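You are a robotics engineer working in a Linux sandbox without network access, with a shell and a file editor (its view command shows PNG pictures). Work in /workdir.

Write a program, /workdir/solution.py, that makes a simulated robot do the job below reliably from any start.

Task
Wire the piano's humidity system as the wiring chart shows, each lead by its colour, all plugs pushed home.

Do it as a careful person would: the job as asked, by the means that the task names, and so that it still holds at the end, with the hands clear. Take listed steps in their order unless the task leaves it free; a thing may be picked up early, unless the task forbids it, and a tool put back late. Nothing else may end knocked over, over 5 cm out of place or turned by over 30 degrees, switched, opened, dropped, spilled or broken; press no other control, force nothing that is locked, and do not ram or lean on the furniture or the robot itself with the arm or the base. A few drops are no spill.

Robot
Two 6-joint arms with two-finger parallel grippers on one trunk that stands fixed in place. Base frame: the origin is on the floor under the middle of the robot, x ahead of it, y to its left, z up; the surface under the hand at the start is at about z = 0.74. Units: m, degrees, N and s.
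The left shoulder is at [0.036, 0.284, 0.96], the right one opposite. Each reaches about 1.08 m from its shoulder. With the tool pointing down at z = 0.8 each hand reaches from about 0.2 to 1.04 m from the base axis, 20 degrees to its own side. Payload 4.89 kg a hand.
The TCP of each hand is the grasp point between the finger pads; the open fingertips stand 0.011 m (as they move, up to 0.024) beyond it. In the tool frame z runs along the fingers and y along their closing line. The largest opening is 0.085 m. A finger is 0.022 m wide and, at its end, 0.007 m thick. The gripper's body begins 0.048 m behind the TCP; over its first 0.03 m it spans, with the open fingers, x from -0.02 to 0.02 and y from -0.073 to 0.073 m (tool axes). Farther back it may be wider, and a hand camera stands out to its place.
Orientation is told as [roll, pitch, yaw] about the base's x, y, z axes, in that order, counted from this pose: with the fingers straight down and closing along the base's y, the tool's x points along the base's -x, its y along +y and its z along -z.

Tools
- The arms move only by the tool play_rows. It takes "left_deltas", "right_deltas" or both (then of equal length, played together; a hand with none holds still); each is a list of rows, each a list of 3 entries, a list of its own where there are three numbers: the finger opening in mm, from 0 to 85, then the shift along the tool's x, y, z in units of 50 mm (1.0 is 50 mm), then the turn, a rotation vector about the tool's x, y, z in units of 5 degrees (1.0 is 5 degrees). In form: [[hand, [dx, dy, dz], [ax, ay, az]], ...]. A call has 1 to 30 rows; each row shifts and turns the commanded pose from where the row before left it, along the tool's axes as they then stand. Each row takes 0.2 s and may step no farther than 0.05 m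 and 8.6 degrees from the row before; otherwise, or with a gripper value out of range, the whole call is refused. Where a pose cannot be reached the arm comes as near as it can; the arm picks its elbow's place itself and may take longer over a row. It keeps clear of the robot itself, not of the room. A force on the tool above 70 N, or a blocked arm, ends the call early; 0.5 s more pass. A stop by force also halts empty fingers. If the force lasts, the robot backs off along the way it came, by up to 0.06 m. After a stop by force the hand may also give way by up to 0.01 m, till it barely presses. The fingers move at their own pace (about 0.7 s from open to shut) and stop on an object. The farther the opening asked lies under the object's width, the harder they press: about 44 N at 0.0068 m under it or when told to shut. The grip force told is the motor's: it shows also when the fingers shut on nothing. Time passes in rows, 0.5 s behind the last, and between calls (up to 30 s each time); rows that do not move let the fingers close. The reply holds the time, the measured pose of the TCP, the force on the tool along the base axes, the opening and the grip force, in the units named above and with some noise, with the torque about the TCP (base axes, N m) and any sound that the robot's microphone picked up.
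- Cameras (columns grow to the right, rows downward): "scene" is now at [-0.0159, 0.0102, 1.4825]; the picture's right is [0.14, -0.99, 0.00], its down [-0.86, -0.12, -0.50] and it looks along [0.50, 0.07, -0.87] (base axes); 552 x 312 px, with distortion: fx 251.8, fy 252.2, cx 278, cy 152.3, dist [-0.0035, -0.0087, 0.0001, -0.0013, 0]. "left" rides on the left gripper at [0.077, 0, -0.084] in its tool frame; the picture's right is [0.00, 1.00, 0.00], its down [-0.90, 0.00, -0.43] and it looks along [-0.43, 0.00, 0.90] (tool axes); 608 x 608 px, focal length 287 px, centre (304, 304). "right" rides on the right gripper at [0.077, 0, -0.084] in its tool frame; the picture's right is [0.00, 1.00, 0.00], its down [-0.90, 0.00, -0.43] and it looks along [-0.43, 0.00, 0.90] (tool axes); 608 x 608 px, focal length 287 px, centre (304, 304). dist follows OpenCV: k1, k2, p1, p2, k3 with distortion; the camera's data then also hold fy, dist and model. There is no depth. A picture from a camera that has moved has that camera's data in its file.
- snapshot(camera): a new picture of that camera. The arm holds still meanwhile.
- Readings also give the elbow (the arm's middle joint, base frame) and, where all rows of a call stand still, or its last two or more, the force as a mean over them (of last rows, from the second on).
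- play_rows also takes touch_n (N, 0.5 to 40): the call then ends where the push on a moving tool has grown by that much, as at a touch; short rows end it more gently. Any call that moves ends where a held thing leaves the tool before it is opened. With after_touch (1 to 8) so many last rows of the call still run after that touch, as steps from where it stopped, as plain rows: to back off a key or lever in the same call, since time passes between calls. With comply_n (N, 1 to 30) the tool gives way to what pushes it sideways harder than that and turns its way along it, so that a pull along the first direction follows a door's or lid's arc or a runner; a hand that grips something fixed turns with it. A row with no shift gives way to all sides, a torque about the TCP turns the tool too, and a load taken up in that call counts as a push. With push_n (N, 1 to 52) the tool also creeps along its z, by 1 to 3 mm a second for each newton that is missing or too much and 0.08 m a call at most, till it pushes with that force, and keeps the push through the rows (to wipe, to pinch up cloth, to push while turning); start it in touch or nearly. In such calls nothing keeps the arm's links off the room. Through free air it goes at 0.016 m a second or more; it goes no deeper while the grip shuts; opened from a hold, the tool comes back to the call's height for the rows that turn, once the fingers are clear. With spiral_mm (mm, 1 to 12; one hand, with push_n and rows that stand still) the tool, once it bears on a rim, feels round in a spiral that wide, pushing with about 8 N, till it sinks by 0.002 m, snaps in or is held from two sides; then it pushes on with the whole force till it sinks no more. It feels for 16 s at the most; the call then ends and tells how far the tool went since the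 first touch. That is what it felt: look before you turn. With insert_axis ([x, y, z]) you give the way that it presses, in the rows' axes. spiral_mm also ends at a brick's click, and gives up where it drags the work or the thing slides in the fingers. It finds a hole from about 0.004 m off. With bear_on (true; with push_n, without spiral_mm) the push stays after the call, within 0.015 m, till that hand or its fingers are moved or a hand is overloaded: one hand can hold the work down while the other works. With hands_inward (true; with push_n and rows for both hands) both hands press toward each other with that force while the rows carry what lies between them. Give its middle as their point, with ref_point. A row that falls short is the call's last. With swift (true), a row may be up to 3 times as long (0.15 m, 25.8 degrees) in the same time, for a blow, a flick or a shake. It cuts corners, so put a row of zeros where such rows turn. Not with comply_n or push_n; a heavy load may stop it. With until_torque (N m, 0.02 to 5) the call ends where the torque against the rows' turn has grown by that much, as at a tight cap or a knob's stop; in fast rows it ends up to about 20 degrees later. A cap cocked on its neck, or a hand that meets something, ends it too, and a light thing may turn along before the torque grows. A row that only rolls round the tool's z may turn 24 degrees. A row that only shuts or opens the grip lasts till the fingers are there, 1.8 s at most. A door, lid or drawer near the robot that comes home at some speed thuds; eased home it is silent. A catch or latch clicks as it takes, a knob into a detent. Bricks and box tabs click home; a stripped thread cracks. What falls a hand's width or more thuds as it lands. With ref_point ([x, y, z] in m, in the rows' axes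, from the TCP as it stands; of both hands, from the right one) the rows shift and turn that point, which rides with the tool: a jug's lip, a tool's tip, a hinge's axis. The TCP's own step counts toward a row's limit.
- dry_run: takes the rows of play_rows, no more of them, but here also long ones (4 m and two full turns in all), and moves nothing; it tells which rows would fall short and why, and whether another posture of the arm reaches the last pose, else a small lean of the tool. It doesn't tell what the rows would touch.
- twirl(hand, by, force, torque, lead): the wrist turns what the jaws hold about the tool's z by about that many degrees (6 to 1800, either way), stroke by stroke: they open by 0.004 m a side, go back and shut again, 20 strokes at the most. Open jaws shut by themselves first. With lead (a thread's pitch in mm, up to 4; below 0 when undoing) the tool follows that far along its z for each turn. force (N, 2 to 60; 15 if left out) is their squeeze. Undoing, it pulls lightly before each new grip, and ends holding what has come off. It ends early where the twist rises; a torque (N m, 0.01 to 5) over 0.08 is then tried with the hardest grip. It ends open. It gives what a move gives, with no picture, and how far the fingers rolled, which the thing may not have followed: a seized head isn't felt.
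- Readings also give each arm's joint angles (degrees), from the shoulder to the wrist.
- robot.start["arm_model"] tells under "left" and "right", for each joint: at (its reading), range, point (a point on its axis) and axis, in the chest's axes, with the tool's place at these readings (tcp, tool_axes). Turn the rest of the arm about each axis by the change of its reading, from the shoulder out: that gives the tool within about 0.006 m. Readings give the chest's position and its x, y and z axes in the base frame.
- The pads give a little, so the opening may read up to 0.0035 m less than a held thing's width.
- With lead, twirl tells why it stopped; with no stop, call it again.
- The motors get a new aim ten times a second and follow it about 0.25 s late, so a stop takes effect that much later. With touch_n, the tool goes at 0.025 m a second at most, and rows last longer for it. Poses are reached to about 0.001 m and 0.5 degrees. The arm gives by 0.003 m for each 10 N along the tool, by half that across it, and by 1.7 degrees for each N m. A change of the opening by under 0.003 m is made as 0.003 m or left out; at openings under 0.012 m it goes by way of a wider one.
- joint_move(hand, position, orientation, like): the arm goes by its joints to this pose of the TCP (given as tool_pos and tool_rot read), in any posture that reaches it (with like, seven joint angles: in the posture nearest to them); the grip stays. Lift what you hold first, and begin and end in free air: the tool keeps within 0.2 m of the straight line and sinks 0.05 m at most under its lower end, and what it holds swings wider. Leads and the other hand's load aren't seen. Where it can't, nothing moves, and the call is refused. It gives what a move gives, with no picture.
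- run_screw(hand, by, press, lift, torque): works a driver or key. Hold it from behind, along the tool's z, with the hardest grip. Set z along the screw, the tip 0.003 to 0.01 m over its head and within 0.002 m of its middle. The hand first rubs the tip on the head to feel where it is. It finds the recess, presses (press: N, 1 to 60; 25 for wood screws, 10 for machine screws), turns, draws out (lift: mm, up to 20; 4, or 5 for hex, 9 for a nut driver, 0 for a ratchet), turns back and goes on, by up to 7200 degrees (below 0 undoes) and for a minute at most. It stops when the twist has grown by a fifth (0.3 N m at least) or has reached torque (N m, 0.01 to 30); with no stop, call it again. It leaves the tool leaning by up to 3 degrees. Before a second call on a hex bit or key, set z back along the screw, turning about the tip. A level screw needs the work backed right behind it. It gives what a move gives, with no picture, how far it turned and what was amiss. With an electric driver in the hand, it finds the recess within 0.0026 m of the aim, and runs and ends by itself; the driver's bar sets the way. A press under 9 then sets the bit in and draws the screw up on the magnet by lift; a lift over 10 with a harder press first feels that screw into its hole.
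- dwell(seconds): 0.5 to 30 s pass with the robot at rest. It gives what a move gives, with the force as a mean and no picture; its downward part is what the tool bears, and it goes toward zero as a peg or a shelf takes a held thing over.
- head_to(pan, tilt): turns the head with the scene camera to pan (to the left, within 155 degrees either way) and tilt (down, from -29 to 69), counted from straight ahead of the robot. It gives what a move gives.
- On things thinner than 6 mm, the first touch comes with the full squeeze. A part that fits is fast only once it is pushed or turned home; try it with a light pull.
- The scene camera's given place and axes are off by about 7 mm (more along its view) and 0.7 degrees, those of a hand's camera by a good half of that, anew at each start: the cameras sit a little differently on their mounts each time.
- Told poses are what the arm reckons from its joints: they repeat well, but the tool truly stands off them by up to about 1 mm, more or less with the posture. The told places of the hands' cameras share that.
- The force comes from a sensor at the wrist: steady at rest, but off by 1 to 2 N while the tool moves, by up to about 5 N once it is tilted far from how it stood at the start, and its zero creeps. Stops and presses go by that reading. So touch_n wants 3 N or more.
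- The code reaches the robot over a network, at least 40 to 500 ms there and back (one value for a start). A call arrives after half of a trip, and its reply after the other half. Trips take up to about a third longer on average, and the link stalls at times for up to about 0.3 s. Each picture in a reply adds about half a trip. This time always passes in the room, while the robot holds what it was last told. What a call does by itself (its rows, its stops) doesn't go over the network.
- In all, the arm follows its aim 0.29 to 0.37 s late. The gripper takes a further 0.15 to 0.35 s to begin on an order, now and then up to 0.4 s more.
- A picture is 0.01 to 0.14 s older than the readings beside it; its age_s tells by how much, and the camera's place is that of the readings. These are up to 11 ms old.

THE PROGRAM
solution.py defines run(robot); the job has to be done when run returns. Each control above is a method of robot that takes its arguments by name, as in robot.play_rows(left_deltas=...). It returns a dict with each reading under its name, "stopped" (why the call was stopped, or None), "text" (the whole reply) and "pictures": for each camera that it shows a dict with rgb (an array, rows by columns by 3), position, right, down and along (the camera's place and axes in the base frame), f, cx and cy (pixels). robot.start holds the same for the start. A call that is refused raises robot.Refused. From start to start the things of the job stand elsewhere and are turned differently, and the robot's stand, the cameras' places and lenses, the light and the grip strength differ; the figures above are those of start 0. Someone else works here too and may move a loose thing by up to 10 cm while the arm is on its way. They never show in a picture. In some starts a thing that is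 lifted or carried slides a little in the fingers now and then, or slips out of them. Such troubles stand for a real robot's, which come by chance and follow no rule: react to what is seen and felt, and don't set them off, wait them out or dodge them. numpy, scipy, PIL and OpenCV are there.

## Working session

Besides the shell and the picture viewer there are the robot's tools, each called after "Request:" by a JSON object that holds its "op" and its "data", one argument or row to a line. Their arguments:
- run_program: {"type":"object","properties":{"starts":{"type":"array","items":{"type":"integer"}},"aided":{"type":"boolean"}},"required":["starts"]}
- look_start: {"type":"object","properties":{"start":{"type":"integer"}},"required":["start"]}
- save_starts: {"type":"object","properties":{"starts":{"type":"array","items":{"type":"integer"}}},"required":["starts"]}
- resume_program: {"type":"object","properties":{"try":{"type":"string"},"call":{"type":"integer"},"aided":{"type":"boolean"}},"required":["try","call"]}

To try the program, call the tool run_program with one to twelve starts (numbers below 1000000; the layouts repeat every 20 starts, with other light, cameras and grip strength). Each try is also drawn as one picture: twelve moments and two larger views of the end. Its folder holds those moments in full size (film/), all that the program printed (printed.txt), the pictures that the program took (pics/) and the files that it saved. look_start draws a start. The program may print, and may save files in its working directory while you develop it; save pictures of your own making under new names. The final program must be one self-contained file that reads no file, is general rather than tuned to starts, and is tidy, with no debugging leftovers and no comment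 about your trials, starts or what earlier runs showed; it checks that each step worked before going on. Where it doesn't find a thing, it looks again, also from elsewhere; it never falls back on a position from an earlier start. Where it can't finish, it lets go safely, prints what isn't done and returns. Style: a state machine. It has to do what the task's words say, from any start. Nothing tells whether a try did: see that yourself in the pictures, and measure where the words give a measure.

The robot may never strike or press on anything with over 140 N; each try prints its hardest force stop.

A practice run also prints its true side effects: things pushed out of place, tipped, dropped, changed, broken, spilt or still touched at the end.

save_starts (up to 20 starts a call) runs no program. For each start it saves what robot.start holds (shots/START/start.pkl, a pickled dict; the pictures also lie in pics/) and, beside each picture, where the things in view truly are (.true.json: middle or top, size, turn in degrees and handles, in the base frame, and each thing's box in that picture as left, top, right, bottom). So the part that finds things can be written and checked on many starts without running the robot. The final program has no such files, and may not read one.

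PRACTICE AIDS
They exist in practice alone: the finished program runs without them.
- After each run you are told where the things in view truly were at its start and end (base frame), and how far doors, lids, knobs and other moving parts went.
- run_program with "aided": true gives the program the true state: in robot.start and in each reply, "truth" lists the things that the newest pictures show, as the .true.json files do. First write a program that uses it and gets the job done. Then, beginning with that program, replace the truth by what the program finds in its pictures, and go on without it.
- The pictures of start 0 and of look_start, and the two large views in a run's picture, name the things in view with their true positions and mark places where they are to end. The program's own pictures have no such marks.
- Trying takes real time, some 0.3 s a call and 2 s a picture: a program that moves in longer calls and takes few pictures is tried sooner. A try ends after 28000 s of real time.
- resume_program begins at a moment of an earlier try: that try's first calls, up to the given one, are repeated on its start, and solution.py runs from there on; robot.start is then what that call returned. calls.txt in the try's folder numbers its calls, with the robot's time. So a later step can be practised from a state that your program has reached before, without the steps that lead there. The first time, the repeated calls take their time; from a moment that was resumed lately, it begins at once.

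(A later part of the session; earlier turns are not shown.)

```bash
cd /workdir; cat dev/parts/35_fit.py dev/parts/40_plan.py dev/parts/45_grasp.py; cat dev/t1.py dev/mm.py; dev/build.sh dev/x_dbg.py; python -c "import solution"
```

```text
# ---------------------------------------------------------------- a plug's pose in space
CONTRAST = {"white": (0.35, 0.35, 0.3), "black": (-0.5, -0.5, -0.5), "blue": (-0.7, 0.0, 0.7),
            "red": (0.6, -0.6, 0.0), "yellow": (0.35, 0.35, -0.7)}


@lru_cache(maxsize=None)
def plug_parts(colour):
    """Body, sleeve, the first bit of cord and the pin, as convex sets of corners in the plug's frame."""
    def tube(*sections):
        return np.array([(x, r * math.cos(a), r * math.sin(a))
                         for x, r in sections for a in np.arange(20) * math.pi / 10])

    def box(back, front, y, z):
        return np.array(list(product((back, front), (-y, y), (-z, z))))

    half, tip = PLUG_HALF_LENGTH, PLUG_HALF_LENGTH + PIN_LENGTH[colour]
    if colour == "white":
        faces = np.array([0.0131, 0.00785, 0.0066]) - 0.0013 * (1 - np.eye(3))
        body, pin = np.concatenate([box(-x, x, y, z) for x, y, z in faces]), box(half, tip, 0.0065, 0.0045)
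    else:
        body = tube((-half, 0.0059), (0.0009 - half, 0.00675), (half - 0.0009, 0.00675), (half, 0.0059))
        pin = tube((half, 0.002), (tip, 0.002))
    return body, tube((-half, 0.0044), (SLEEVE_END, 0.00265)), tube((SLEEVE_END, 0.003), (-0.035, 0.003)), pin


def plug_outline(picture, plug, colour):
    """Points of the plug, in its frame, on the outline of body and sleeve; and the way inward in the picture."""
    parts = plug_parts(colour)
    corners = [picture.project(plug.out(part)).astype(np.float32) for part in parts]
    hulls = [cv2.convexHull(own, returnPoints=False)[:, 0] for own in corners]
    points, normals = [], []
    for k in (0, 1):
        others = [corners[n][hulls[n]] for n in range(4) if n != k and (n < 3 or colour == "white")]
        for a, b in zip(hulls[k], np.roll(hulls[k], -1)):
            edge = corners[k][b] - corners[k][a]
            count = max(1, round(np.linalg.norm(edge) / 2))
            for share in (np.arange(count) + 0.5) / count:
                pixel = (corners[k][a] + share * edge).tolist()
                if all(cv2.pointPolygonTest(other, pixel, True) < -1.0 for other in others):
                    points.append(parts[k][a] + share * (parts[k][b] - parts[k][a]))
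                    normals.append(unit(edge)[::-1] * (-1, 1))
    return np.reshape(points, (-1, 3)), np.reshape(normals, (-1, 2))


def plug_edges(picture, plug, colour, reach):
    """The outline's visible points, the edges found near them, their normals and which edges are clear."""
    points, normals = plug_outline(picture, plug, colour)
    pixels = picture.project(plug.out(points))
    shown = read_pixels(picture.hidden, pixels[None], outside=1)[0] == 0
    points, normals, pixels = points[shown], normals[shown], pixels[shown]
    if len(points) < 8:
        return np.zeros((0, 3)), np.zeros((0, 2)), np.zeros((0, 2)), np.zeros(0, bool)
    image = picture.rgb @ np.array(CONTRAST[colour], np.float32)
    offsets, slopes = edge_offsets(image, pixels, normals, reach)
    clear = (slopes > 0.035 * np.median(picture.rgb[picture.hidden == 0][::50])) & (abs(offsets) < reach - 0.6)
    return points, pixels + offsets[:, None] * normals, normals, clear


def fit_plug(pictures, colour, guess, spread, reaches=(7.0, 4.0, 2.5)):
    """Fits the plug's outline to pictures. The spread tells how far it may be from the guess
    (along, across, up in m; pitch, yaw in degrees). Returns its pose and the share of the outline
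    that fits in the last picture."""
    sigma = np.array([*spread[:3], *np.radians(spread[3:])])

    def pose(x):
        x = x * sigma
        return guess.nudged([*x[:3], 0.0, *x[3:]])

    def misfits(x, edges):
        return [((picture.project(pose(x).out(points)) - pixels) * normals).sum(1)
                for picture, (points, pixels, normals, _) in zip(pictures, edges)]

    def residuals(x, edges):
        off = np.concatenate([misfit[edge[3]] for misfit, edge in zip(misfits(x, edges), edges)])
        return np.concatenate([0.7 * np.sign(off) * np.sqrt(np.log1p(off ** 2)), x])

    x = np.zeros(5)
    for reach in reaches:
        edges = [plug_edges(picture, pose(x), colour, reach) for picture in pictures]
        x = least_squares(residuals, x, args=(edges,), max_nfev=20).x
    fitting = (abs(misfits(x, edges)[-1]) < 1.3) & edges[-1][3]
    return pose(x), float(fitting.mean()) if len(fitting) else 0.0


# ---------------------------------------------------------------- keeping clear
SAFE_Z = 0.135  # fingertips above this pass over everything near the board's front


@lru_cache(maxsize=None)
def gripper_cloud(opening):
    """Points all over the gripper, its camera and the wrist, in the tool frame."""
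    camera = np.array(list(product((0.03, 0.1), (-0.025, 0.025), (-0.125, -0.075))))
    wrist = np.array([(0.045 * math.cos(a), 0.045 * math.sin(a), z)
                      for a in np.arange(8) * math.pi / 4 for z in (-0.1, -0.2)])
    shares = np.linspace(0, 1, 6)[:, None]
    return np.concatenate([a + (b - a) * shares for part in (*gripper_parts(opening), camera, wrist)
                           for a, b in combinations(part, 2)])


def obstacles(filled):
    """What stands on the table, with the plugs in these sockets: the low and the high corners of blocks."""
    blocks = [((0.0, right, 0.0), (0.15, left, top)) for right, left, top, _ in BOXES]
    blocks.append(((-PLINTH_LIP, -PLINTH_HALF, 0.0), (0.15, PLINTH_HALF, PLINTH_TOP)))
    blocks += [((-0.038, SOCKET_Y[name] - 0.008, 0.0), (0.0, SOCKET_Y[name] + 0.008, SOCKET_Z + PLUG_RADIUS))
               for name in filled]
    return np.array(blocks + list(NEIGHBOURS)).swapaxes(0, 1)


def clearance(tool, opening, blocks):
    points = tool.out(gripper_cloud(opening))
    near = np.all((blocks[0] < points.max(0) + 0.02) & (blocks[1] > points.min(0) - 0.02), axis=1)
    points = points[points[:, 2] < 0.17, None]
    return np.maximum(blocks[0][near] - points, points - blocks[1][near]).max(-1).min(initial=0.02)


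def lowest_point(tool, opening):
    return tool.out(np.concatenate(gripper_parts(opening)[:2]))[:, 2].min()


def tips_at(point, tilt, yaw, opening=0.014):
    """The tool pose that has the middle between the fingertips at this point."""
    return tool_pose(point, tilt, yaw).nudged([0, 0, -fingertip_z(opening), 0, 0, 0])


def camera_over(x, y, height, tilt=-12.0):
    """The tool pose that has the hand's camera at this place, looking nearly straight down."""
    tool = tool_pose([x, y, height], tilt)
    return tool.shifted(-tool.R @ CAMERA_MOUNT.p)


def tool_yaw(tool):
    return wrap(math.degrees(math.atan2(tool.R[1, 1], tool.R[0, 1])) - 90)


def level(pose):
    return Pose(pose.p, turn(yaw=pose.yaw))


def above(tool):
    """The pose straight over this one with the fingers at a safe height."""
    return tool.shifted(max(0.0, SAFE_Z - lowest_point(tool, 0.026)) * UP)


def seated(name, gap=0.0):
    """The pose of a plug in line with a socket, with that gap between its body and the front."""
    return Pose([-PLUG_HALF_LENGTH - gap, SOCKET_Y[name], SOCKET_Z], np.eye(3))


# ---------------------------------------------------------------- choosing a grasp
@dataclass
class Grasp:
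    """By the "body" a plug can be pushed home. By its "ends" or its "cord" it can only be moved."""
    kind: str
    tool: Pose
    opening: float
    cost: float


def grid(xs, ys, z=0.0):
    return np.array(list(product(xs, ys, [z])))


class Surroundings:
    """What lies round a loose plug, and the grasps that this leaves."""

    def __init__(self, view, colour, plug, blocks):
        self.view, self.colour, self.blocks = view, colour, blocks
        x, y = np.indices(view.seen.shape) * CELL + view.origin[:, None, None]
        along, across, _ = np.moveaxis(level(plug).into(np.stack([x, y, np.zeros_like(x)], -1)), -1, 0)
        body = (abs(along) < PLUG_HALF_LENGTH + 0.002) & (abs(across) < PLUG_WIDTH[colour] / 2 + 0.0025)
        tail = (along < 0) & (along > -0.04) & (abs(across) < 0.0065)
        pin = (along > 0) & (along < PLUG_HALF_LENGTH + PIN_LENGTH[colour] + 0.003) & (
            abs(across) < (0.009 if colour == "white" else 0.005))
        self.foreign = np.max([layer for other, layer in view.like.items() if other != colour], axis=0) * ~pin
        self.cords = np.maximum(self.foreign, view.like[colour]) * ~(body | tail | pin)
        self.plugs = cv2.dilate((cv2.erode(self.cords, np.ones((8, 8))) > 0.5).astype(np.uint8), np.ones((9, 9)))
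        self.covered = self.foreign[(abs(along) < 0.011) & (abs(across) < 0.005)].sum() > 15

    def under_fingers(self, layer, tool, inner, opening):
        """The share of a layer in the two strips that the fingertips sweep as they close."""
        ys = np.linspace(inner, opening / 2 + 0.008, 8)
        strips = grid(np.linspace(-0.012, 0.012, 13), [*ys, *-ys], fingertip_z(opening))
        return float(self.view.at(layer, tool.out(strips)).mean())

    def by_body(self, plug):
        for tilt, roll, opening in product((9, 18, 27), (0, 7, -7), (0.026, 0.022)):
            tool = plug @ Pose([-0.003, 0, 0], turn(roll=roll)) @ tips_at([0, 0, -0.0033], tilt, 0)
            cords = self.under_fingers(self.cords, tool, 0.009, opening) > 0.02
            rise = max(0.0, (0.004 if cords else 0.0015) - lowest_point(tool, opening))
            if rise < 0.0045 and self.under_fingers(self.plugs, tool, 0.009, opening) < 0.02:
                cost = 0.05 * (tilt - 9) + 0.08 * abs(roll) + 100 * (0.026 - opening) + 200 * rise
                yield Grasp("body", tool.shifted(rise * UP), opening, cost)

    def by_ends(self, plug):
        for across, skew, tilt, shift in product((90, -90), (0, 12, -12, 24, -24), (12, 22, 32, 0, -12),
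                                                 (0, 0.005, -0.005)):
            tool = plug @ tips_at([0, 0, 0], tilt, across + skew, 0.026).nudged([shift, 0, -0.003, 0, 0, 0])
            if lowest_point(tool, 0.026) > 0.002 and self.under_fingers(self.plugs, tool, 0.015, 0.04) < 0.03:
                cost = 2 + 0.03 * abs(skew) + 0.02 * abs(tilt - 12) + 80 * abs(shift) + 0.002 * abs(tool_yaw(tool))
                yield Grasp("ends", tool, 0.04, cost)

    def by_cord(self, plug):
        trace = trace_cord(self.view, self.colour, level(plug).nudged([SLEEVE_END, 0, 0, 0, 0, 0]), 0.17)
        for (n, spot), about, skew, tilt in product(list(enumerate(trace))[2::2], (0, 180), (0, 25, -25), (5, 20)):
            tool = tips_at(spot.p, tilt, spot.yaw + about + skew, 0.005)
            tool = tool.shifted(-lowest_point(tool, 0.005) * UP)
            crowd = self.under_fingers(self.foreign, tool, 0.002, 0.018)
            if self.under_fingers(self.plugs, tool, 0.004, 0.018) < 0.03:
                yield Grasp("cord", tool, 0.018, 4 + 0.06 * n + 15 * crowd + 0.015 * (abs(skew) + tilt))

    def grasps(self, plug, kinds, dislike):
        """The grasps of these kinds that keep clear of all that stands, best first."""
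        makers = {"body": self.by_body, "ends": self.by_ends, "cord": self.by_cord}
        options = [grasp for kind in kinds for grasp in makers[kind](plug) if abs(tool_yaw(grasp.tool)) < 130]
        options.sort(key=lambda grasp: grasp.cost + dislike[grasp.kind] + 10 * (self.covered and grasp.kind != "cord"))
        return (grasp for grasp in options if clearance(grasp.tool, grasp.opening, self.blocks) > 0.002)

    def free_spots(self, plug, grasp, anchor, nearest_x):
        """Where to lay the plug so that it can be taken by its body, best first."""
        plug, options = level(plug), []
        room = grid(np.linspace(-0.026, 0.03, 15), np.linspace(-0.024, 0.024, 17))
        unknown = 0.1 * ~self.view.seen
        yaw = plug.yaw + np.clip(np.clip(plug.yaw, -95, 95) - plug.yaw, -45, 45)
        for x, y, _ in grid(np.arange(-0.085, nearest_x, -0.01), plug.p[1] + np.arange(-0.1, 0.101, 0.01)):
            spot = Pose([x, y, PLUG_RADIUS], turn(yaw=yaw))
            way = spot.p - plug.p
            backward = -way @ plug.R[:, 0]
            if not MAT_RIGHT + 0.035 < y < MAT_LEFT - 0.04 or not 0.03 < np.linalg.norm(way) < 0.16:
                continue
            if grasp.kind == "cord" and backward < 0.035:
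                continue
            if anchor is not None and np.linalg.norm(spot.p - anchor) > max(0.33, np.linalg.norm(plug.p - anchor)):
                continue
            crowd = self.view.at(self.cords + 3 * self.plugs + unknown, spot.out(room)).mean()
            options.append((10 * crowd + 6 * np.linalg.norm(way) + 4 * abs(backward), spot))
        return [spot for _, spot in sorted(options, key=lambda option: option[0])]
import sys,pickle; sys.path.insert(0,'dev')
from lib import *
from mont import mont
def ld(f):
    d=pickle.load(open(f,'rb')); C=Pose(*d['cam'])
    p=Picture(dict(rgb=d['rgb'],position=C.p,right=C.R[:,0],down=C.R[:,1],along=C.R[:,2],f=287.,cx=304.,cy=304.)); p.tool=Pose(*d['tool']); p.hidden=d['hidden']; p.d=d; return p
if __name__=='__main__':
  outs=[]
  D=pickle.load(open('runs/006_start1/cal.pkl','rb'))
  for k,c,yaw in [('white3',(0.517,-0.154),-176),('white3',(0.562,0.393),1),('yellow3',(0.531,-0.038),-175),('yellow3',(0.571,-0.039),-179),('white0',(0.415,0.249),-1),('yellow0',(0.562,0.393),1),('red0',(0.491,0.387),5),('red0',(0.489,0.273),4),('black0',(0.394,0.313),-11)]:
    p=ld(f'runs/007_start1/{k}.pkl')
    A,B=np.meshgrid(np.arange(-0.04,0.04,0.0002),np.arange(0.02,-0.02,-0.0002))
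    im,_=p.sample(Pose([*c,0.7474],turn(yaw=yaw+90)).out(np.stack([A,B,A*0],-1)))
    im=(255*(im/255)**0.7).astype(np.uint8)
    for i in range(0,400,25): im[:8 if i%50 else 16,i]=255
    outs.append(im)
  p=ld('runs/007_start1/black2.pkl'); im=p.rgb.astype(np.uint8).copy(); im[p.hidden>0]=im[p.hidden>0]//2+np.array([60,0,0],np.uint8)
  mont(outs,3,'v/m.png'); a=cv2.imread('v/m.png'); cv2.imwrite('v/m.png',np.hstack([a,im[::-1,::-1,::-1][:600]]))
import sys,pickle; sys.path.insert(0,'/workdir/dev')
from mont import *
mont([load(f)['rgb'][::-1,::-1] for f in sys.argv[2:]],int(sys.argv[1]),'/workdir/v/m.png')
```

Request:
{"op": "run_program", "data": {
  "starts": [0,1,3,4,5,7],
  "aided": true
}}

```text
start 0: the program ran to its end; ended at 705 s after 399 calls; force stops 0; side effects: none; picture: runs/012_start0/film.png
truly, at the start (base frame, m): black lead middle [0.455, 0.086, 0.744]; black plug middle [0.401, 0.293, 0.747], turned 13.0 degrees; black plug middle [0.497, -0.122, 0.747], turned -177.0 degrees; red lead middle [0.42, -0.038, 0.743]; red plug middle [0.414, 0.176, 0.747], turned 1.0 degrees; red plug middle [0.425, -0.252, 0.747], turned -178.0 degrees; white lead middle [0.288, 0.006, 0.743]; white plug middle [0.292, 0.221, 0.747], turned -1.0 degrees; white plug middle [0.284, -0.21, 0.747], turned 179.0 degrees; yellow lead middle [0.466, -0.039, 0.743]; yellow plug middle [0.48, 0.17, 0.747], turned 14.0 degrees; yellow plug middle [0.462, -0.247, 0.747], turned -162.0 degrees; blue lead middle [0.376, -0.055, 0.743]; blue plug middle [0.37, 0.159, 0.747], turned 2.0 degrees; blue plug middle [0.382, -0.268, 0.747], turned -178.0 degrees; felt buffer middle [0.612, 0.35, 0.749], turned -90.0 degrees
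truly, at the end (base frame, m): black lead middle [0.447, 0.086, 0.753]; black plug middle [0.52, 0.23, 0.783], turned -91.0 degrees; black plug middle [0.491, -0.115, 0.747], turned -163.0 degrees; red lead middle [0.424, 0.04, 0.761]; red plug middle [0.52, 0.158, 0.783], turned -91.0 degrees; red plug middle [0.52, -0.077, 0.783], turned -90.0 degrees; white lead middle [0.41, 0.057, 0.763]; white plug middle [0.522, 0.089, 0.782], turned -90.0 degrees; white plug middle [0.522, 0.019, 0.783], turned -90.0 degrees; yellow lead middle [0.459, -0.094, 0.756]; yellow plug middle [0.523, -0.109, 0.782], turned -90.0 degrees; yellow plug middle [0.523, -0.177, 0.782], turned -90.0 degrees; blue lead middle [0.425, -0.165, 0.763]; blue plug middle [0.521, -0.045, 0.783], turned -90.0 degrees; blue plug middle [0.52, -0.287, 0.783], turned -91.0 degrees; polish bottle middle [0.325, -0.57, 0.799], turned -90.0 degrees
filled 9 rounds 61 fails ['inspect:black:None', 'inspect:black:None', 'inspect:black:None', 'inspect:black:None', 'inspect:black:None', 'inspect:black:None', 'inspect:black:None', 'inspect:black:None', 'inspect:black:None', 'inspect:black:None', 'inspect:black:None', 'inspect:black:None', 'inspect:black:None', 'inspect:black:None', 'inspect:black:None', 'inspect:black:None', 'inspect:black:None', 'inspect:black:None', 'inspect:black:None', 'inspect:black:None', 'inspect:black:None', 'inspect:black:None', 'inspect:black:None', 'inspect:black:None', 'inspect:black:None', 'inspect:black:None', 'inspect:black:None', 'inspect:black:None', 'inspect:black:None', 'inspect:black:None', 'inspect:black:None', 'inspect:black:None', 'inspect:black:None', 'inspect:black:None', 'inspect:black:None', 'inspect:black:None', 'inspect:black:None', 'inspect:black:None', 'inspect:black:None',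 'inspect:black:None', 'inspect:black:None', 'inspect:black:None', 'inspect:black:None', 'inspect:black:None', 'inspect:black:None', 'inspect:black:None', 'inspect:black:None', 'inspect:black:None', 'inspect:black:None', 'inspect:black:None', 'inspect:black:None']

start 1: the program ran to its end; ended at 56 s after 37 calls; force stops 0; side effects: none; picture: runs/012_start1/film.png
truly, at the start (base frame, m): black lead middle [0.4, 0.102, 0.744]; black plug middle [0.394, 0.313, 0.747], turned -11.0 degrees; black plug middle [0.422, -0.109, 0.747], turned -180.0 degrees; red lead middle [0.51, 0.174, 0.743]; red plug middle [0.491, 0.387, 0.747], turned 5.0 degrees; red plug middle [0.531, -0.038, 0.747], turned -175.0 degrees; white lead middle [0.404, 0.034, 0.743]; white plug middle [0.415, 0.249, 0.747], turned -1.0 degrees; white plug middle [0.393, -0.181, 0.747], turned 177.0 degrees; yellow lead middle [0.566, 0.177, 0.743]; yellow plug middle [0.562, 0.393, 0.747], turned 1.0 degrees; yellow plug middle [0.571, -0.039, 0.747], turned -179.0 degrees; blue lead middle [0.503, 0.059, 0.743]; blue plug middle [0.489, 0.273, 0.747], turned 4.0 degrees; blue plug middle [0.517, -0.154, 0.747], turned -176.0 degrees; pedal box cover middle [0.532, 0.545, 0.768], turned 0.0 degrees
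truly, at the end (base frame, m): black lead middle [0.4, 0.102, 0.744]; black plug middle [0.394, 0.313, 0.747], turned -11.0 degrees; black plug middle [0.422, -0.109, 0.747], turned -180.0 degrees; red lead middle [0.51, 0.174, 0.743]; red plug middle [0.491, 0.387, 0.747], turned 5.0 degrees; red plug middle [0.531, -0.038, 0.747], turned -175.0 degrees; white lead middle [0.404, 0.034, 0.743]; white plug middle [0.415, 0.249, 0.747], turned -1.0 degrees; white plug middle [0.393, -0.181, 0.747], turned 177.0 degrees; yellow lead middle [0.566, 0.177, 0.743]; yellow plug middle [0.571, -0.039, 0.747], turned -179.0 degrees; blue lead middle [0.503, 0.059, 0.743]; blue plug middle [0.489, 0.273, 0.747], turned 4.0 degrees; blue plug middle [0.517, -0.154, 0.747], turned -176.0 degrees; key brush middle [0.425, -0.585, 0.77], turned -70.0 degrees; brass paste tin middle [0.425, -0.495, 0.761], turned -90.0 degrees
filled 0 rounds 0 fails []

start 3: the program ran to its end; ended at 565 s after 235 calls; force stops 0; side effects: none; picture: runs/012_start3/film.png
truly, at the start (base frame, m): black lead middle [0.372, 0.213, 0.743]; black plug middle [0.338, 0.424, 0.747], turned 8.0 degrees; black plug middle [0.402, 0.001, 0.747], turned -171.0 degrees; red lead middle [0.509, 0.196, 0.743]; red plug middle [0.469, 0.406, 0.747], turned 10.0 degrees; red plug middle [0.553, -0.013, 0.747], turned -171.0 degrees; white lead middle [0.383, 0.054, 0.744]; white plug middle [0.382, 0.27, 0.747], turned -3.0 degrees; white plug middle [0.396, -0.161, 0.747], turned -176.0 degrees; yellow lead middle [0.531, 0.124, 0.743]; yellow plug middle [0.509, 0.339, 0.747], turned 6.0 degrees; yellow plug middle [0.552, -0.091, 0.747], turned -173.0 degrees; blue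 lead middle [0.466, 0.046, 0.743]; blue plug middle [0.436, 0.257, 0.747], turned 8.0 degrees; blue plug middle [0.497, -0.166, 0.747], turned -172.0 degrees; felt buffer middle [0.662, 0.5, 0.749], turned -90.0 degrees
truly, at the end (base frame, m): black lead middle [0.473, 0.259, 0.768]; black plug middle [0.571, 0.38, 0.782], turned -90.0 degrees; black plug middle [0.571, 0.137, 0.782], turned -90.0 degrees; red lead middle [0.477, 0.194, 0.757]; red plug middle [0.571, 0.308, 0.782], turned -90.0 degrees; red plug middle [0.571, 0.073, 0.782], turned -90.0 degrees; white lead middle [0.46, 0.207, 0.762]; white plug middle [0.572, 0.239, 0.782], turned -90.0 degrees; white plug middle [0.572, 0.169, 0.782], turned -90.0 degrees; yellow lead middle [0.473, 0.027, 0.756]; yellow plug middle [0.573, 0.041, 0.782], turned -90.0 degrees; yellow plug middle [0.573, -0.027, 0.782], turned -90.0 degrees; blue lead middle [0.475, -0.014, 0.763]; blue plug middle [0.571, 0.105, 0.782], turned -90.0 degrees; blue plug middle [0.571, -0.137, 0.782], turned -90.0 degrees; key brush middle [0.375, -0.585, 0.77], turned -70.0 degrees
filled 10 rounds 13 fails []

start 4: the program ran to its end; ended at 1041 s after 455 calls; force stops 0; side effects: none; picture: runs/012_start4/film.png
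truly, at the start (base frame, m): black lead middle [0.379, -0.008, 0.743]; black plug middle [0.382, 0.206, 0.747], turned -1.0 degrees; black plug middle [0.374, -0.222, 0.747], turned 179.0 degrees; red lead middle [0.492, -0.05, 0.745]; red plug middle [0.493, 0.158, 0.747], turned 17.0 degrees; red plug middle [0.47, -0.26, 0.747], turned -176.0 degrees; white lead middle [0.368, -0.097, 0.743]; white plug middle [0.372, 0.118, 0.747], turned -2.0 degrees; white plug middle [0.364, -0.313, 0.747], turned 179.0 degrees; yellow lead middle [0.509, 0.063, 0.743]; yellow plug middle [0.5, 0.279, 0.747], turned 2.0 degrees; yellow plug middle [0.526, -0.152, 0.747], turned -173.0 degrees; blue lead middle [0.481, -0.033, 0.743]; blue plug middle [0.434, 0.175, 0.747], turned 3.0 degrees; blue plug middle [0.533, -0.24, 0.747], turned -167.0 degrees; felt buffer middle [0.662, 0.35, 0.749], turned -90.0 degrees
truly, at the end (base frame, m): black lead middle [0.471, 0.113, 0.759]; black plug middle [0.571, 0.23, 0.782], turned -90.0 degrees; black plug middle [0.565, -0.012, 0.78], turned -92.0 degrees; red lead middle [0.475, 0.034, 0.761]; red plug middle [0.571, 0.158, 0.782], turned -90.0 degrees; red plug middle [0.571, -0.077, 0.782], turned -90.0 degrees; white lead middle [0.46, 0.057, 0.762]; white plug middle [0.572, 0.089, 0.782], turned -90.0 degrees; white plug middle [0.572, 0.019, 0.782], turned -90.0 degrees; yellow lead middle [0.468, -0.112, 0.762]; yellow plug middle [0.573, -0.109, 0.782], turned -90.0 degrees; yellow plug middle [0.573, -0.177, 0.782], turned -90.0 degrees; blue lead middle [0.448, -0.071, 0.762]; blue plug middle [0.461, 0.061, 0.747], turned -23.0 degrees; blue plug middle [0.571, -0.045, 0.783], turned -90.0 degrees; polish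 bottle middle [0.375, -0.57, 0.799], turned -90.0 degrees
filled 9 rounds 61 fails ['inspect:blue:None', 'inspect:blue:None', 'shift:blue:cord', 'insert:black:body', 'inspect:black:None', 'inspect:black:None', 'inspect:black:None', 'inspect:black:None', 'inspect:black:None', 'inspect:black:None', 'inspect:black:None', 'inspect:black:None', 'inspect:black:None', 'inspect:black:None', 'inspect:black:None', 'inspect:black:None', 'inspect:black:None', 'inspect:black:None', 'inspect:black:None', 'inspect:black:None', 'inspect:black:None', 'inspect:black:None', 'inspect:black:None', 'inspect:black:None', 'inspect:black:None', 'inspect:black:None', 'inspect:black:None', 'inspect:black:None', 'inspect:black:None', 'inspect:black:None', 'inspect:black:None', 'inspect:black:None', 'inspect:black:None', 'inspect:black:None', 'inspect:black:None', 'inspect:black:None', 'inspect:black:None', 'inspect:black:None', 'inspect:black:None', 'inspect:black:None', 'inspect:black:None', 'inspect:black:None', 'inspect:black:None', 'inspect:black:None', 'inspect:black:None', 'inspect:black:None', 'inspect:black:None']

start 5: the program ran to its end; ended at 488 s after 248 calls; force stops 0; side effects: none; picture: runs/012_start5/film.png
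truly, at the start (base frame, m): black lead middle [0.393, 0.242, 0.743]; black plug middle [0.459, 0.445, 0.747], turned -17.0 degrees; black plug middle [0.325, 0.039, 0.747], turned 162.0 degrees; red lead middle [0.426, 0.12, 0.743]; red plug middle [0.405, 0.332, 0.747], turned 12.0 degrees; red plug middle [0.426, -0.093, 0.747], turned -180.0 degrees; white lead middle [0.29, 0.075, 0.743]; white plug middle [0.297, 0.291, 0.747], turned -2.0 degrees; white plug middle [0.283, -0.14, 0.747], turned 178.0 degrees; yellow lead middle [0.491, 0.075, 0.743]; yellow plug middle [0.502, 0.29, 0.747], turned -3.0 degrees; yellow plug middle [0.479, -0.141, 0.747], turned 177.0 degrees; blue lead middle [0.373, 0.081, 0.744]; blue plug middle [0.392, 0.294, 0.747], turned -5.0 degrees; blue plug middle [0.351, -0.131, 0.747], turned 174.0 degrees; wiring chart middle [0.814, 0.047, 0.873], turned -88.0 degrees
truly, at the end (base frame, m): black lead middle [0.44, 0.232, 0.768]; black plug middle [0.521, 0.38, 0.782], turned -90.0 degrees; black plug middle [0.521, 0.137, 0.782], turned -90.0 degrees; red lead middle [0.426, 0.185, 0.759]; red plug middle [0.521, 0.308, 0.782], turned -90.0 degrees; red plug middle [0.521, 0.073, 0.782], turned -90.0 degrees; white lead middle [0.41, 0.208, 0.763]; white plug middle [0.522, 0.239, 0.782], turned -90.0 degrees; white plug middle [0.522, 0.169, 0.783], turned -90.0 degrees; yellow lead middle [0.423, 0.038, 0.76]; yellow plug middle [0.523, 0.041, 0.782], turned -90.0 degrees; yellow plug middle [0.523, -0.027, 0.782], turned -90.0 degrees; blue lead middle [0.438, 0.007, 0.762]; blue plug middle [0.521, 0.105, 0.782], turned -90.0 degrees; blue plug middle [0.521, -0.137, 0.782], turned -90.0 degrees; key brush middle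 [0.325, -0.585, 0.77], turned -70.0 degrees
filled 10 rounds 14 fails []

start 7: the program ran to its end; ended at 635 s after 275 calls; force stops 0; side effects: none; picture: runs/012_start7/film.png
truly, at the start (base frame, m): black lead middle [0.427, -0.013, 0.743]; black plug middle [0.416, 0.2, 0.747], turned 3.0 degrees; black plug middle [0.437, -0.227, 0.747], turned -177.0 degrees; red lead middle [0.607, 0.046, 0.744]; red plug middle [0.593, 0.258, 0.747], turned -2.0 degrees; red plug middle [0.597, -0.163, 0.747], turned 161.0 degrees; white lead middle [0.414, -0.095, 0.743]; white plug middle [0.406, 0.12, 0.747], turned 2.0 degrees; white plug middle [0.422, -0.31, 0.747], turned -178.0 degrees; yellow lead middle [0.595, -0.074, 0.743]; yellow plug middle [0.605, 0.141, 0.747], turned 7.0 degrees; yellow plug middle [0.577, -0.288, 0.747], turned 178.0 degrees; blue lead middle [0.498, -0.089, 0.743]; blue plug middle [0.474, 0.124, 0.747], turned 6.0 degrees; blue plug middle [0.521, -0.301, 0.747], turned -174.0 degrees; key cleaner bottle middle [0.5, -0.57, 0.788], turned -90.0 degrees
truly, at the end (base frame, m): black lead middle [0.525, 0.108, 0.762]; black plug middle [0.62, 0.23, 0.783], turned -89.0 degrees; black plug middle [0.621, -0.013, 0.782], turned -90.0 degrees; red lead middle [0.525, 0.035, 0.759]; red plug middle [0.621, 0.158, 0.782], turned -89.0 degrees; red plug middle [0.621, -0.077, 0.782], turned -89.0 degrees; white lead middle [0.51, 0.058, 0.762]; white plug middle [0.622, 0.089, 0.782], turned -90.0 degrees; white plug middle [0.622, 0.019, 0.782], turned -90.0 degrees; yellow lead middle [0.522, -0.117, 0.759]; yellow plug middle [0.623, -0.109, 0.782], turned -90.0 degrees; yellow plug middle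 [0.623, -0.177, 0.782], turned -90.0 degrees; blue lead middle [0.524, -0.167, 0.764]; blue plug middle [0.621, -0.045, 0.782], turned -90.0 degrees; blue plug middle [0.621, -0.287, 0.782], turned -90.0 degrees; polish bottle middle [0.425, -0.57, 0.799], turned -90.0 degrees
filled 10 rounds 15 fails ['insert:blue:body']
```

```bash
cd /workdir; cat runs/012_start1/log.txt; echo ------; head -150 runs/012_start0/log.txt | cut -c1-220
```

```text
[4s c2 #0] find_board => CALIBRATE  (cpu 0.2)
The right hand's camera could not make out the sockets.
[50s c35 #16] calibrate => FINISH  (cpu 2.5)
[52s c36 #16] let_go => SURVEY  (cpu 0.0)
Not done: the white lead is not plugged into 1.
Not done: the white lead is not plugged into LIGHTS.
Not done: the black lead is not plugged into 2.
Not done: the black lead is not plugged into POWER.
Not done: the blue lead is not plugged into 3.
Not done: the blue lead is not plugged into HUMIDIFIER.
Not done: the red lead is not plugged into 4.
Not done: the red lead is not plugged into HEATER.
Not done: the yellow lead is not plugged into 5.
Not done: the yellow lead is not plugged into SENSOR.
[56s c37 #16] finish => None  (cpu 0.0)
------
[3s c2 #0] find_board => CALIBRATE  (cpu 0.2)
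[27s c19 #8] calibrate => SURVEY  (cpu 2.0)
[30s c21 #9] survey => INSPECT yellow -> SENSOR (-72.0 -202.0 7.0 y-72 p-0.0) (cpu 1.3)
   fit #10 (-72.2 -201.4 7.0 y-72 p0.0) q1.00 d (0.3 -0.3 -0.0 y-0 p0.0)
[34s c24 #10] inspect => REACH right body op26 cost 0.00 cov False low 2.4 (cpu 0.4)
   fit #11 (-72.4 -201.3 6.8 y-72 p0.2) q1.00 d (-0.1 -0.1 -0.2 y-0 p0.2)
[41s c29 #11] reach => CARRY right body op26 cost 0.00 cov False low 2.3 w14.1 off [0.1 0.  0.1] F [ 0.  -0.2  0.9] (cpu 0.1)
   fit #12 (-92.7 -132.7 41.7 y-0 p0.6) q1.00 d (0.2 0.0 -0.3 y-0 p0.7)
[45s c31 #12] carry => INSERT  w14.1 F [-0.2 -0.4  0.3] at [-100. -133.   63.] (cpu 0.1)
   socket [ 0.   0.  -0.2]
   ! 53.4 ['the right tool went since the first touch: [0.0116, 0.0, 0.0008]', 'heard: snap', 'stopped in row 5 (right hand): it sank and bears again, or is held from two sides; the commanded pose is now the measured one
   plug at (-12.1 -132.0 42.1 y-0 p4.8) socket y -132.0
[53s c35 #13] insert => LET_GO  (cpu 0.0)
[56s c37 #13] let_go => SURVEY  (cpu 0.0)
[58s c39 #14] survey => INSPECT yellow -> 5 (-54.0 215.0 7.0 y96 p-0.0) (cpu 1.1)
   fit #15 (-55.1 214.4 7.0 y100 p0.0) q1.00 d (0.5 1.0 -0.0 y4 p0.0)
[67s c43 #15] inspect => REACH left body op26 cost 0.87 cov False low 1.5 (cpu 0.4)
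   fit #16 (-55.1 214.3 6.9 y100 p-0.1) q1.00 d (-0.0 0.1 -0.0 y0 p-0.1)
[75s c48 #16] reach => CARRY left body op26 cost 0.88 cov False low 1.5 w14.1 off [ 0.5  0.2 -0.4] F [ 0.   0.  -0.6] (cpu 0.1)
   fit #17 (-91.4 -63.3 42.2 y0 p-0.3) q1.00 d (0.2 0.0 0.4 y0 p-0.3)
[91s c50 #17] carry => INSERT  w13.6 F [ 0.1  0.4 -0.3] at [-98. -63.  64.] (cpu 0.1)
   socket [ 0.  -0.1  0. ]
   ! 99.3 ['the left tool went since the first touch: [0.0122, -0.0008, 0.0006]', 'heard: snap', 'stopped in row 5 (left hand): it sank and bears again, or is held from two sides; the commanded pose is now the measured o
   plug at (-12.5 -64.0 42.2 y1 p5.3) socket y -64.0
[99s c54 #18] insert => LET_GO  (cpu 0.1)
[102s c56 #18] let_go => SURVEY  (cpu 0.0)
[105s c58 #19] survey => INSPECT red -> HEATER (-119.0 223.0 7.0 y90 p-0.0) (cpu 1.0)
   fit #20 (-119.4 222.0 7.0 y91 p0.0) q1.00 d (-0.0 0.4 -0.0 y1 p0.0)
[108s c61 #20] inspect => REACH left body op26 cost 0.32 cov False low 4.0 (cpu 0.4)
   fit #21 (-119.3 222.0 6.7 y91 p-0.6) q1.00 d (-0.0 -0.1 -0.3 y0 p-0.6)
[116s c66 #21] reach => CARRY left body op26 cost 0.40 cov False low 4.0 w13.6 off [-0.3  0.1  0.1] F [-0.3 -0.2 -0.1] (cpu 0.1)
   fit #22 (-93.6 203.0 40.6 y0 p1.3) q1.00 d (-0.4 0.1 -1.4 y0 p1.4)
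[121s c68 #22] carry => INSERT  w13.6 F [-0.5  0.3 -0.2] at [-100.  203.   65.] (cpu 0.1)
   socket [0.  0.1 0.1]
   ! 129.3 ['the left tool went since the first touch: [0.0111, 0.0, 0.0004]', 'heard: snap', 'stopped in row 5 (left hand): it sank and bears again, or is held from two sides; the commanded pose is now the measured one'
   plug at (-13.1 203.3 41.9 y-0 p9.6) socket y 203.0
[129s c72 #23] insert => LET_GO  (cpu 0.0)
[133s c74 #23] let_go => SURVEY  (cpu 0.0)
[136s c76 #24] survey => INSPECT red -> 4 (-120.0 -149.0 7.0 y-78 p-0.0) (cpu 1.0)
   fit #25 (-120.8 -147.7 7.0 y-77 p0.0) q1.00 d (1.7 -0.2 -0.0 y1 p0.0)
[144s c80 #25] inspect => REACH right body op26 cost 0.00 cov False low 2.4 (cpu 0.3)
   fit #26 (-121.0 -147.7 7.1 y-77 p-0.1) q1.00 d (-0.1 -0.2 0.1 y0 p-0.2)
[152s c85 #26] reach => CARRY right body op26 cost 0.00 cov False low 2.5 w13.6 off [ 0.4 -0.5 -0.9] F [ 0.2 -0.9  1.3] (cpu 0.1)
   fit #27 (-92.2 -31.9 41.2 y-0 p-0.0) q1.00 d (0.1 0.1 0.2 y-0 p-0.1)
[161s c87 #27] carry => INSERT  w13.6 F [ 0.2 -0.7  0.6] at [-99. -32.  62.] (cpu 0.1)
   socket [ 0.  -0.1 -0.1]
   ! 169.5 ['the right tool went since the first touch: [0.0085, 0.0001, 0.0014]', 'heard: snap', 'stopped in row 5 (right hand): it sank and bears again, or is held from two sides; the commanded pose is now the measured
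   plug at (-12.0 -32.2 42.6 y0 p5.3) socket y -32.0
[170s c91 #28] insert => LET_GO  (cpu 0.0)
[172s c93 #28] let_go => SURVEY  (cpu 0.0)
[174s c95 #29] survey => INSPECT black -> POWER (-133.0 340.0 7.0 y102 p-0.0) (cpu 0.7)
   fit #30 (-132.8 339.1 7.0 y103 p0.0) q1.00 d (-0.9 -0.0 -0.0 y1 p0.0)
[182s c99 #30] inspect => REACH left body op26 cost 0.00 cov False low 2.4 (cpu 0.3)
   fit #31 (-132.8 339.1 7.0 y103 p-0.6) q1.00 d (-0.0 0.0 -0.0 y-0 p-0.6)
[191s c104 #31] reach => CARRY left body op26 cost 0.00 cov False low 2.2 w14.1 off [0.8 0.1 0.8] F [ 0.2 -0.2 -0.1] (cpu 0.1)
   fit #32 (-92.7 275.2 42.3 y0 p0.5) q1.00 d (-0.1 0.1 -0.8 y0 p0.8)
[195s c106 #32] carry => INSERT  w14.1 F [-0.2  0.1 -0.1] at [-99. 275.  64.] (cpu 0.1)
   socket [ 0.  -0.1 -0. ]
   ! 207.9 ['the left tool went since the first touch: [0.0102, 0.0003, 0.0009]', 'heard: snap', 'stopped in row 5 (left hand): it sank and bears again, or is held from two sides; the commanded pose is now the measured o
   plug at (-12.7 275.4 42.7 y-1 p6.9) socket y 275.0
[208s c110 #33] insert => LET_GO  (cpu 0.1)
[211s c112 #33] let_go => SURVEY  (cpu 0.0)
[214s c114 #34] survey => INSPECT black -> 2 (-21.0 300.0 7.0 y6 p-0.0) (cpu 0.7)
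   fit #35 (-14.1 270.4 7.0 y-4 p-0.0) q0.40 d (6.9 -1.6 0.0 y-4 p-0.0)
   FAIL in inspect line 938 black None
[217s c116 #35] inspect => SURVEY  (cpu 0.4)
[220s c118 #36] survey => INSPECT black -> 2 (-20.0 301.0 7.0 y6 p-0.0) (cpu 0.7)
   fit #37 (-12.9 269.9 7.0 y-4 p-0.0) q0.46 d (8.1 -2.1 0.0 y-4 p-0.0)
   FAIL in inspect line 938 black None
[224s c120 #37] inspect => SURVEY  (cpu 0.3)
[227s c122 #38] survey => INSPECT black -> 2 (-20.0 301.0 7.0 y6 p-0.0) (cpu 0.6)
   FAIL in inspect line 938 black None
[230s c124 #39] inspect => SURVEY  (cpu 0.4)
[234s c126 #40] survey => INSPECT black -> 2 (-20.0 301.0 7.0 y6 p-0.0) (cpu 0.8)
   fit #41 (-13.8 270.1 7.0 y-4 p-0.0) q0.43 d (7.2 -1.9 0.0 y-4 p-0.0)
   FAIL in inspect line 938 black None
[237s c128 #41] inspect => SURVEY  (cpu 0.3)
[240s c130 #42] survey => INSPECT black -> 2 (-20.0 300.0 7.0 y6 p-0.0) (cpu 0.6)
   fit #43 (-13.8 270.2 7.0 y-4 p-0.0) q0.40 d (7.2 -1.8 0.0 y-4 p-0.0)
   FAIL in inspect line 938 black None
[244s c132 #43] inspect => SURVEY  (cpu 0.4)
[247s c134 #44] survey => INSPECT black -> 2 (-21.0 300.0 7.0 y6 p-0.0) (cpu 0.7)
   FAIL in inspect line 938 black None
[250s c136 #45] inspect => SURVEY  (cpu 0.3)
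[253s c138 #46] survey => INSPECT blue -> HUMIDIFIER (-153.0 -226.0 7.0 y-90 p-0.0) (cpu 0.8)
   fit #47 (-153.3 -224.4 6.9 y-88 p-0.0) q1.00 d (0.4 -0.3 -0.1 y2 p-0.0)
[261s c142 #47] inspect => REACH right body op26 cost 0.00 cov False low 2.4 (cpu 0.3)
   fit #48 (-153.5 -224.4 7.0 y-88 p0.3) q1.00 d (0.0 -0.3 0.1 y-0 p0.3)
[269s c147 #48] reach => CARRY right body op26 cost 0.00 cov False low 2.6 w13.6 off [-0.3 -0.1  0.2] F [ 0.  -0.3  0.8] (cpu 0.1)
   fit #49 (-92.9 -242.2 41.8 y-0 p0.9) q1.00 d (0.3 0.1 -0.4 y-0 p0.8)
[274s c149 #49] carry => INSERT  w13.6 F [ 0.  -0.1  0.9] at [-100. -242.   63.] (cpu 0.1)
   socket [ 0.  -0.3  0.1]
   ! 286.3 ['the right tool went since the first touch: [0.0088, 0.0003, 0.0019]', 'heard: snap', 'stopped in row 5 (right hand): it sank and bears again, or is held from two sides; the commanded pose is now the measured
   plug at (-12.6 -241.9 42.9 y-1 p5.4) socket y -241.79999999999998
[286s c153 #50] insert => LET_GO  (cpu 0.1)
[290s c155 #50] let_go => SURVEY  (cpu 0.0)
[293s c157 #51] survey => INSPECT blue -> 3 (-173.0 104.0 7.0 y90 p-0.0) (cpu 0.6)
   fit #52 (-173.0 103.5 6.9 y90 p-0.0) q1.00 d (0.5 0.0 -0.1 y-0 p-0.0)
[301s c161 #52] inspect => REACH left body op26 cost 0.32 cov False low 4.0 (cpu 0.3)
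   fit #53 (-172.9 103.6 6.7 y90 p-0.7) q1.00 d (0.1 -0.1 -0.3 y-0 p-0.7)
[309s c166 #53] reach => CARRY left body op26 cost 0.41 cov False low 4.0 w13.6 off [ 0.2 -0.4 -0.3] F [ 0.6 -0.8 -0.1] (cpu 0.1)
   fit #54 (-91.5 -0.3 42.5 y1 p1.1) q1.00 d (1.2 0.1 0.4 y1 p1.2)
[319s c168 #54] carry => INSERT  w14.1 F [ 0.5 -0.  -0.4] at [-100.   -0.   65.] (cpu 0.1)
   socket [ 0.  -0.1 -0.1]
   ! 333.4 ['the left tool went since the first touch: [0.0069, -0.0003, 0.0016]', 'stopped in row 5 (left hand): it sank and bears again, or is held from two sides; the commanded pose is now the measured one'] (array([-
   plug at (-15.8 0.0 42.8 y-0 p9.2) socket y 0.0
   socket [ 0.  -0.   0.1]
   ! 343.6 ['the left tool went since the first touch: [0.0109, -0.0003, 0.0012]', 'heard: snap', 'stopped in row 5 (left hand): it sank and bears again, or is held from two sides; the commanded pose is now the measured 
   plug at (-11.0 0.4 40.5 y0 p9.2) socket y 0.0
[344s c177 #56] insert => LET_GO  (cpu 0.1)
[346s c179 #56] let_go => SURVEY  (cpu 0.0)
[349s c181 #57] survey => INSPECT white -> LIGHTS (-243.0 273.0 7.0 y90 p-0.0) (cpu 0.4)
   fit #58 (-242.6 266.2 7.0 y89 p-0.0) q1.00 d (-2.8 -0.4 -0.0 y-1 p-0.0)
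[352s c184 #58] inspect => REACH left body op26 cost 0.00 cov False low 2.4 (cpu 0.3)
   fit #59 (-242.7 265.8 7.0 y89 p-0.1) q1.00 d (-0.4 0.1 0.0 y-0 p-0.1)
[360s c189 #59] reach => CARRY left body op26 cost 0.00 cov False low 2.4 w16.1 off [ 0.7 -0.5  0. ] F [ 0.2 -0.3 -0.2] (cpu 0.1)
   fit #60 (-91.0 134.1 41.2 y0 p0.9) q0.65 d (0.8 -0.1 -0.2 y0 p1.2)
[364s c191 #60] carry => INSERT  w16.1 F [ 0.5 -0.1 -0.5] at [-99. 134.  62.] (cpu 0.1)
   socket [ 0.  -0.  -0.1]
   ! 372.9 ['the left tool went since the first touch: [0.0104, -0.0001, 0.0017]', 'heard: snap', 'stopped in row 5 (left hand): it sank and bears again, or is held from two sides; the commanded pose is now the measured 
   plug at (-12.3 133.5 43.2 y0 p4.4) socket y 134.0
[373s c195 #61] insert => LET_GO  (cpu 0.0)
[376s c197 #61] let_go => SURVEY  (cpu 0.0)
[378s c199 #62] survey => INSPECT white -> 1 (-251.0 -170.0 7.0 y-96 p-0.0) (cpu 0.6)
   fit #63 (-249.8 -168.4 7.0 y-93 p-0.0) q1.00 d (-0.7 1.1 -0.0 y3 p-0.0)
[386s c203 #63] inspect => REACH right body op26 cost 0.00 cov False low 2.4 (cpu 0.3)
   fit #64 (-250.1 -168.2 7.8 y-93 p0.2) q1.00 d (-0.2 -0.3 0.8 y-0 p0.2)
[394s c208 #64] reach => CARRY right body op26 cost 0.00 cov False low 3.3 w16.1 off [ 0.3 -0.1 -0.2] F [ 1.  -0.6  1.4] (cpu 0.1)
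   fit #65 (-93.2 64.4 42.5 y-0 p-0.4) q0.82 d (-0.1 -0.0 0.3 y-0 p-0.5)
[410s c210 #65] carry => INSERT  w16.1 F [-0.2 -0.   0.6] at [-100.   64.   63.] (cpu 0.1)
   socket [0.  0.1 0. ]
   ! 417.7 ['the right tool went since the first touch: [0.0104, 0.0, 0.0016]', 'heard: snap', 'stopped in row 5 (right hand): it sank and bears again, or is held from two sides; the commanded pose is now the measured on
   plug at (-13.3 64.3 43.9 y-0 p3.7) socket y 64.0
[418s c214 #66] insert => LET_GO  (cpu 0.0)
[421s c216 #66] let_go => SURVEY  (cpu 0.0)
[423s c218 #67] survey => INSPECT black -> 2 (-20.0 301.0 7.0 y6 p-0.0) (cpu 0.2)
   fit #68 (-14.2 269.8 7.0 y-4 p-0.0) q0.38 d (6.8 -2.2 0.0 y-4 p-0.0)
   FAIL in inspect line 938 black None
[430s c221 #68] inspect => SURVEY  (cpu 0.3)
[433s c223 #69] survey => INSPECT black -> 2 (-20.0 301.0 7.0 y6 p-0.0) (cpu 0.2)
   fit #70 (-14.1 271.9 7.0 y1 p-0.0) q0.42 d (6.9 -0.1 0.0 y1 p-0.0)
   FAIL in inspect line 938 black None
[436s c225 #70] inspect => SURVEY  (cpu 0.4)
[439s c227 #71] survey => INSPECT black -> 2 (-20.0 301.0 7.0 y6 p-0.0) (cpu 0.2)
   fit #72 (-14.3 269.9 7.0 y-4 p-0.0) q0.42 d (6.7 -2.1 0.0 y-4 p-0.0)
   FAIL in inspect line 938 black None
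[442s c229 #72] inspect => SURVEY  (cpu 0.4)
[445s c231 #73] survey => INSPECT black -> 2 (-20.0 301.0 7.0 y6 p-0.0) (cpu 0.2)
   fit #74 (-14.6 270.1 7.0 y-4 p-0.0) q0.36 d (6.4 -1.9 0.0 y-4 p-0.0)
   FAIL in inspect line 938 black None
```

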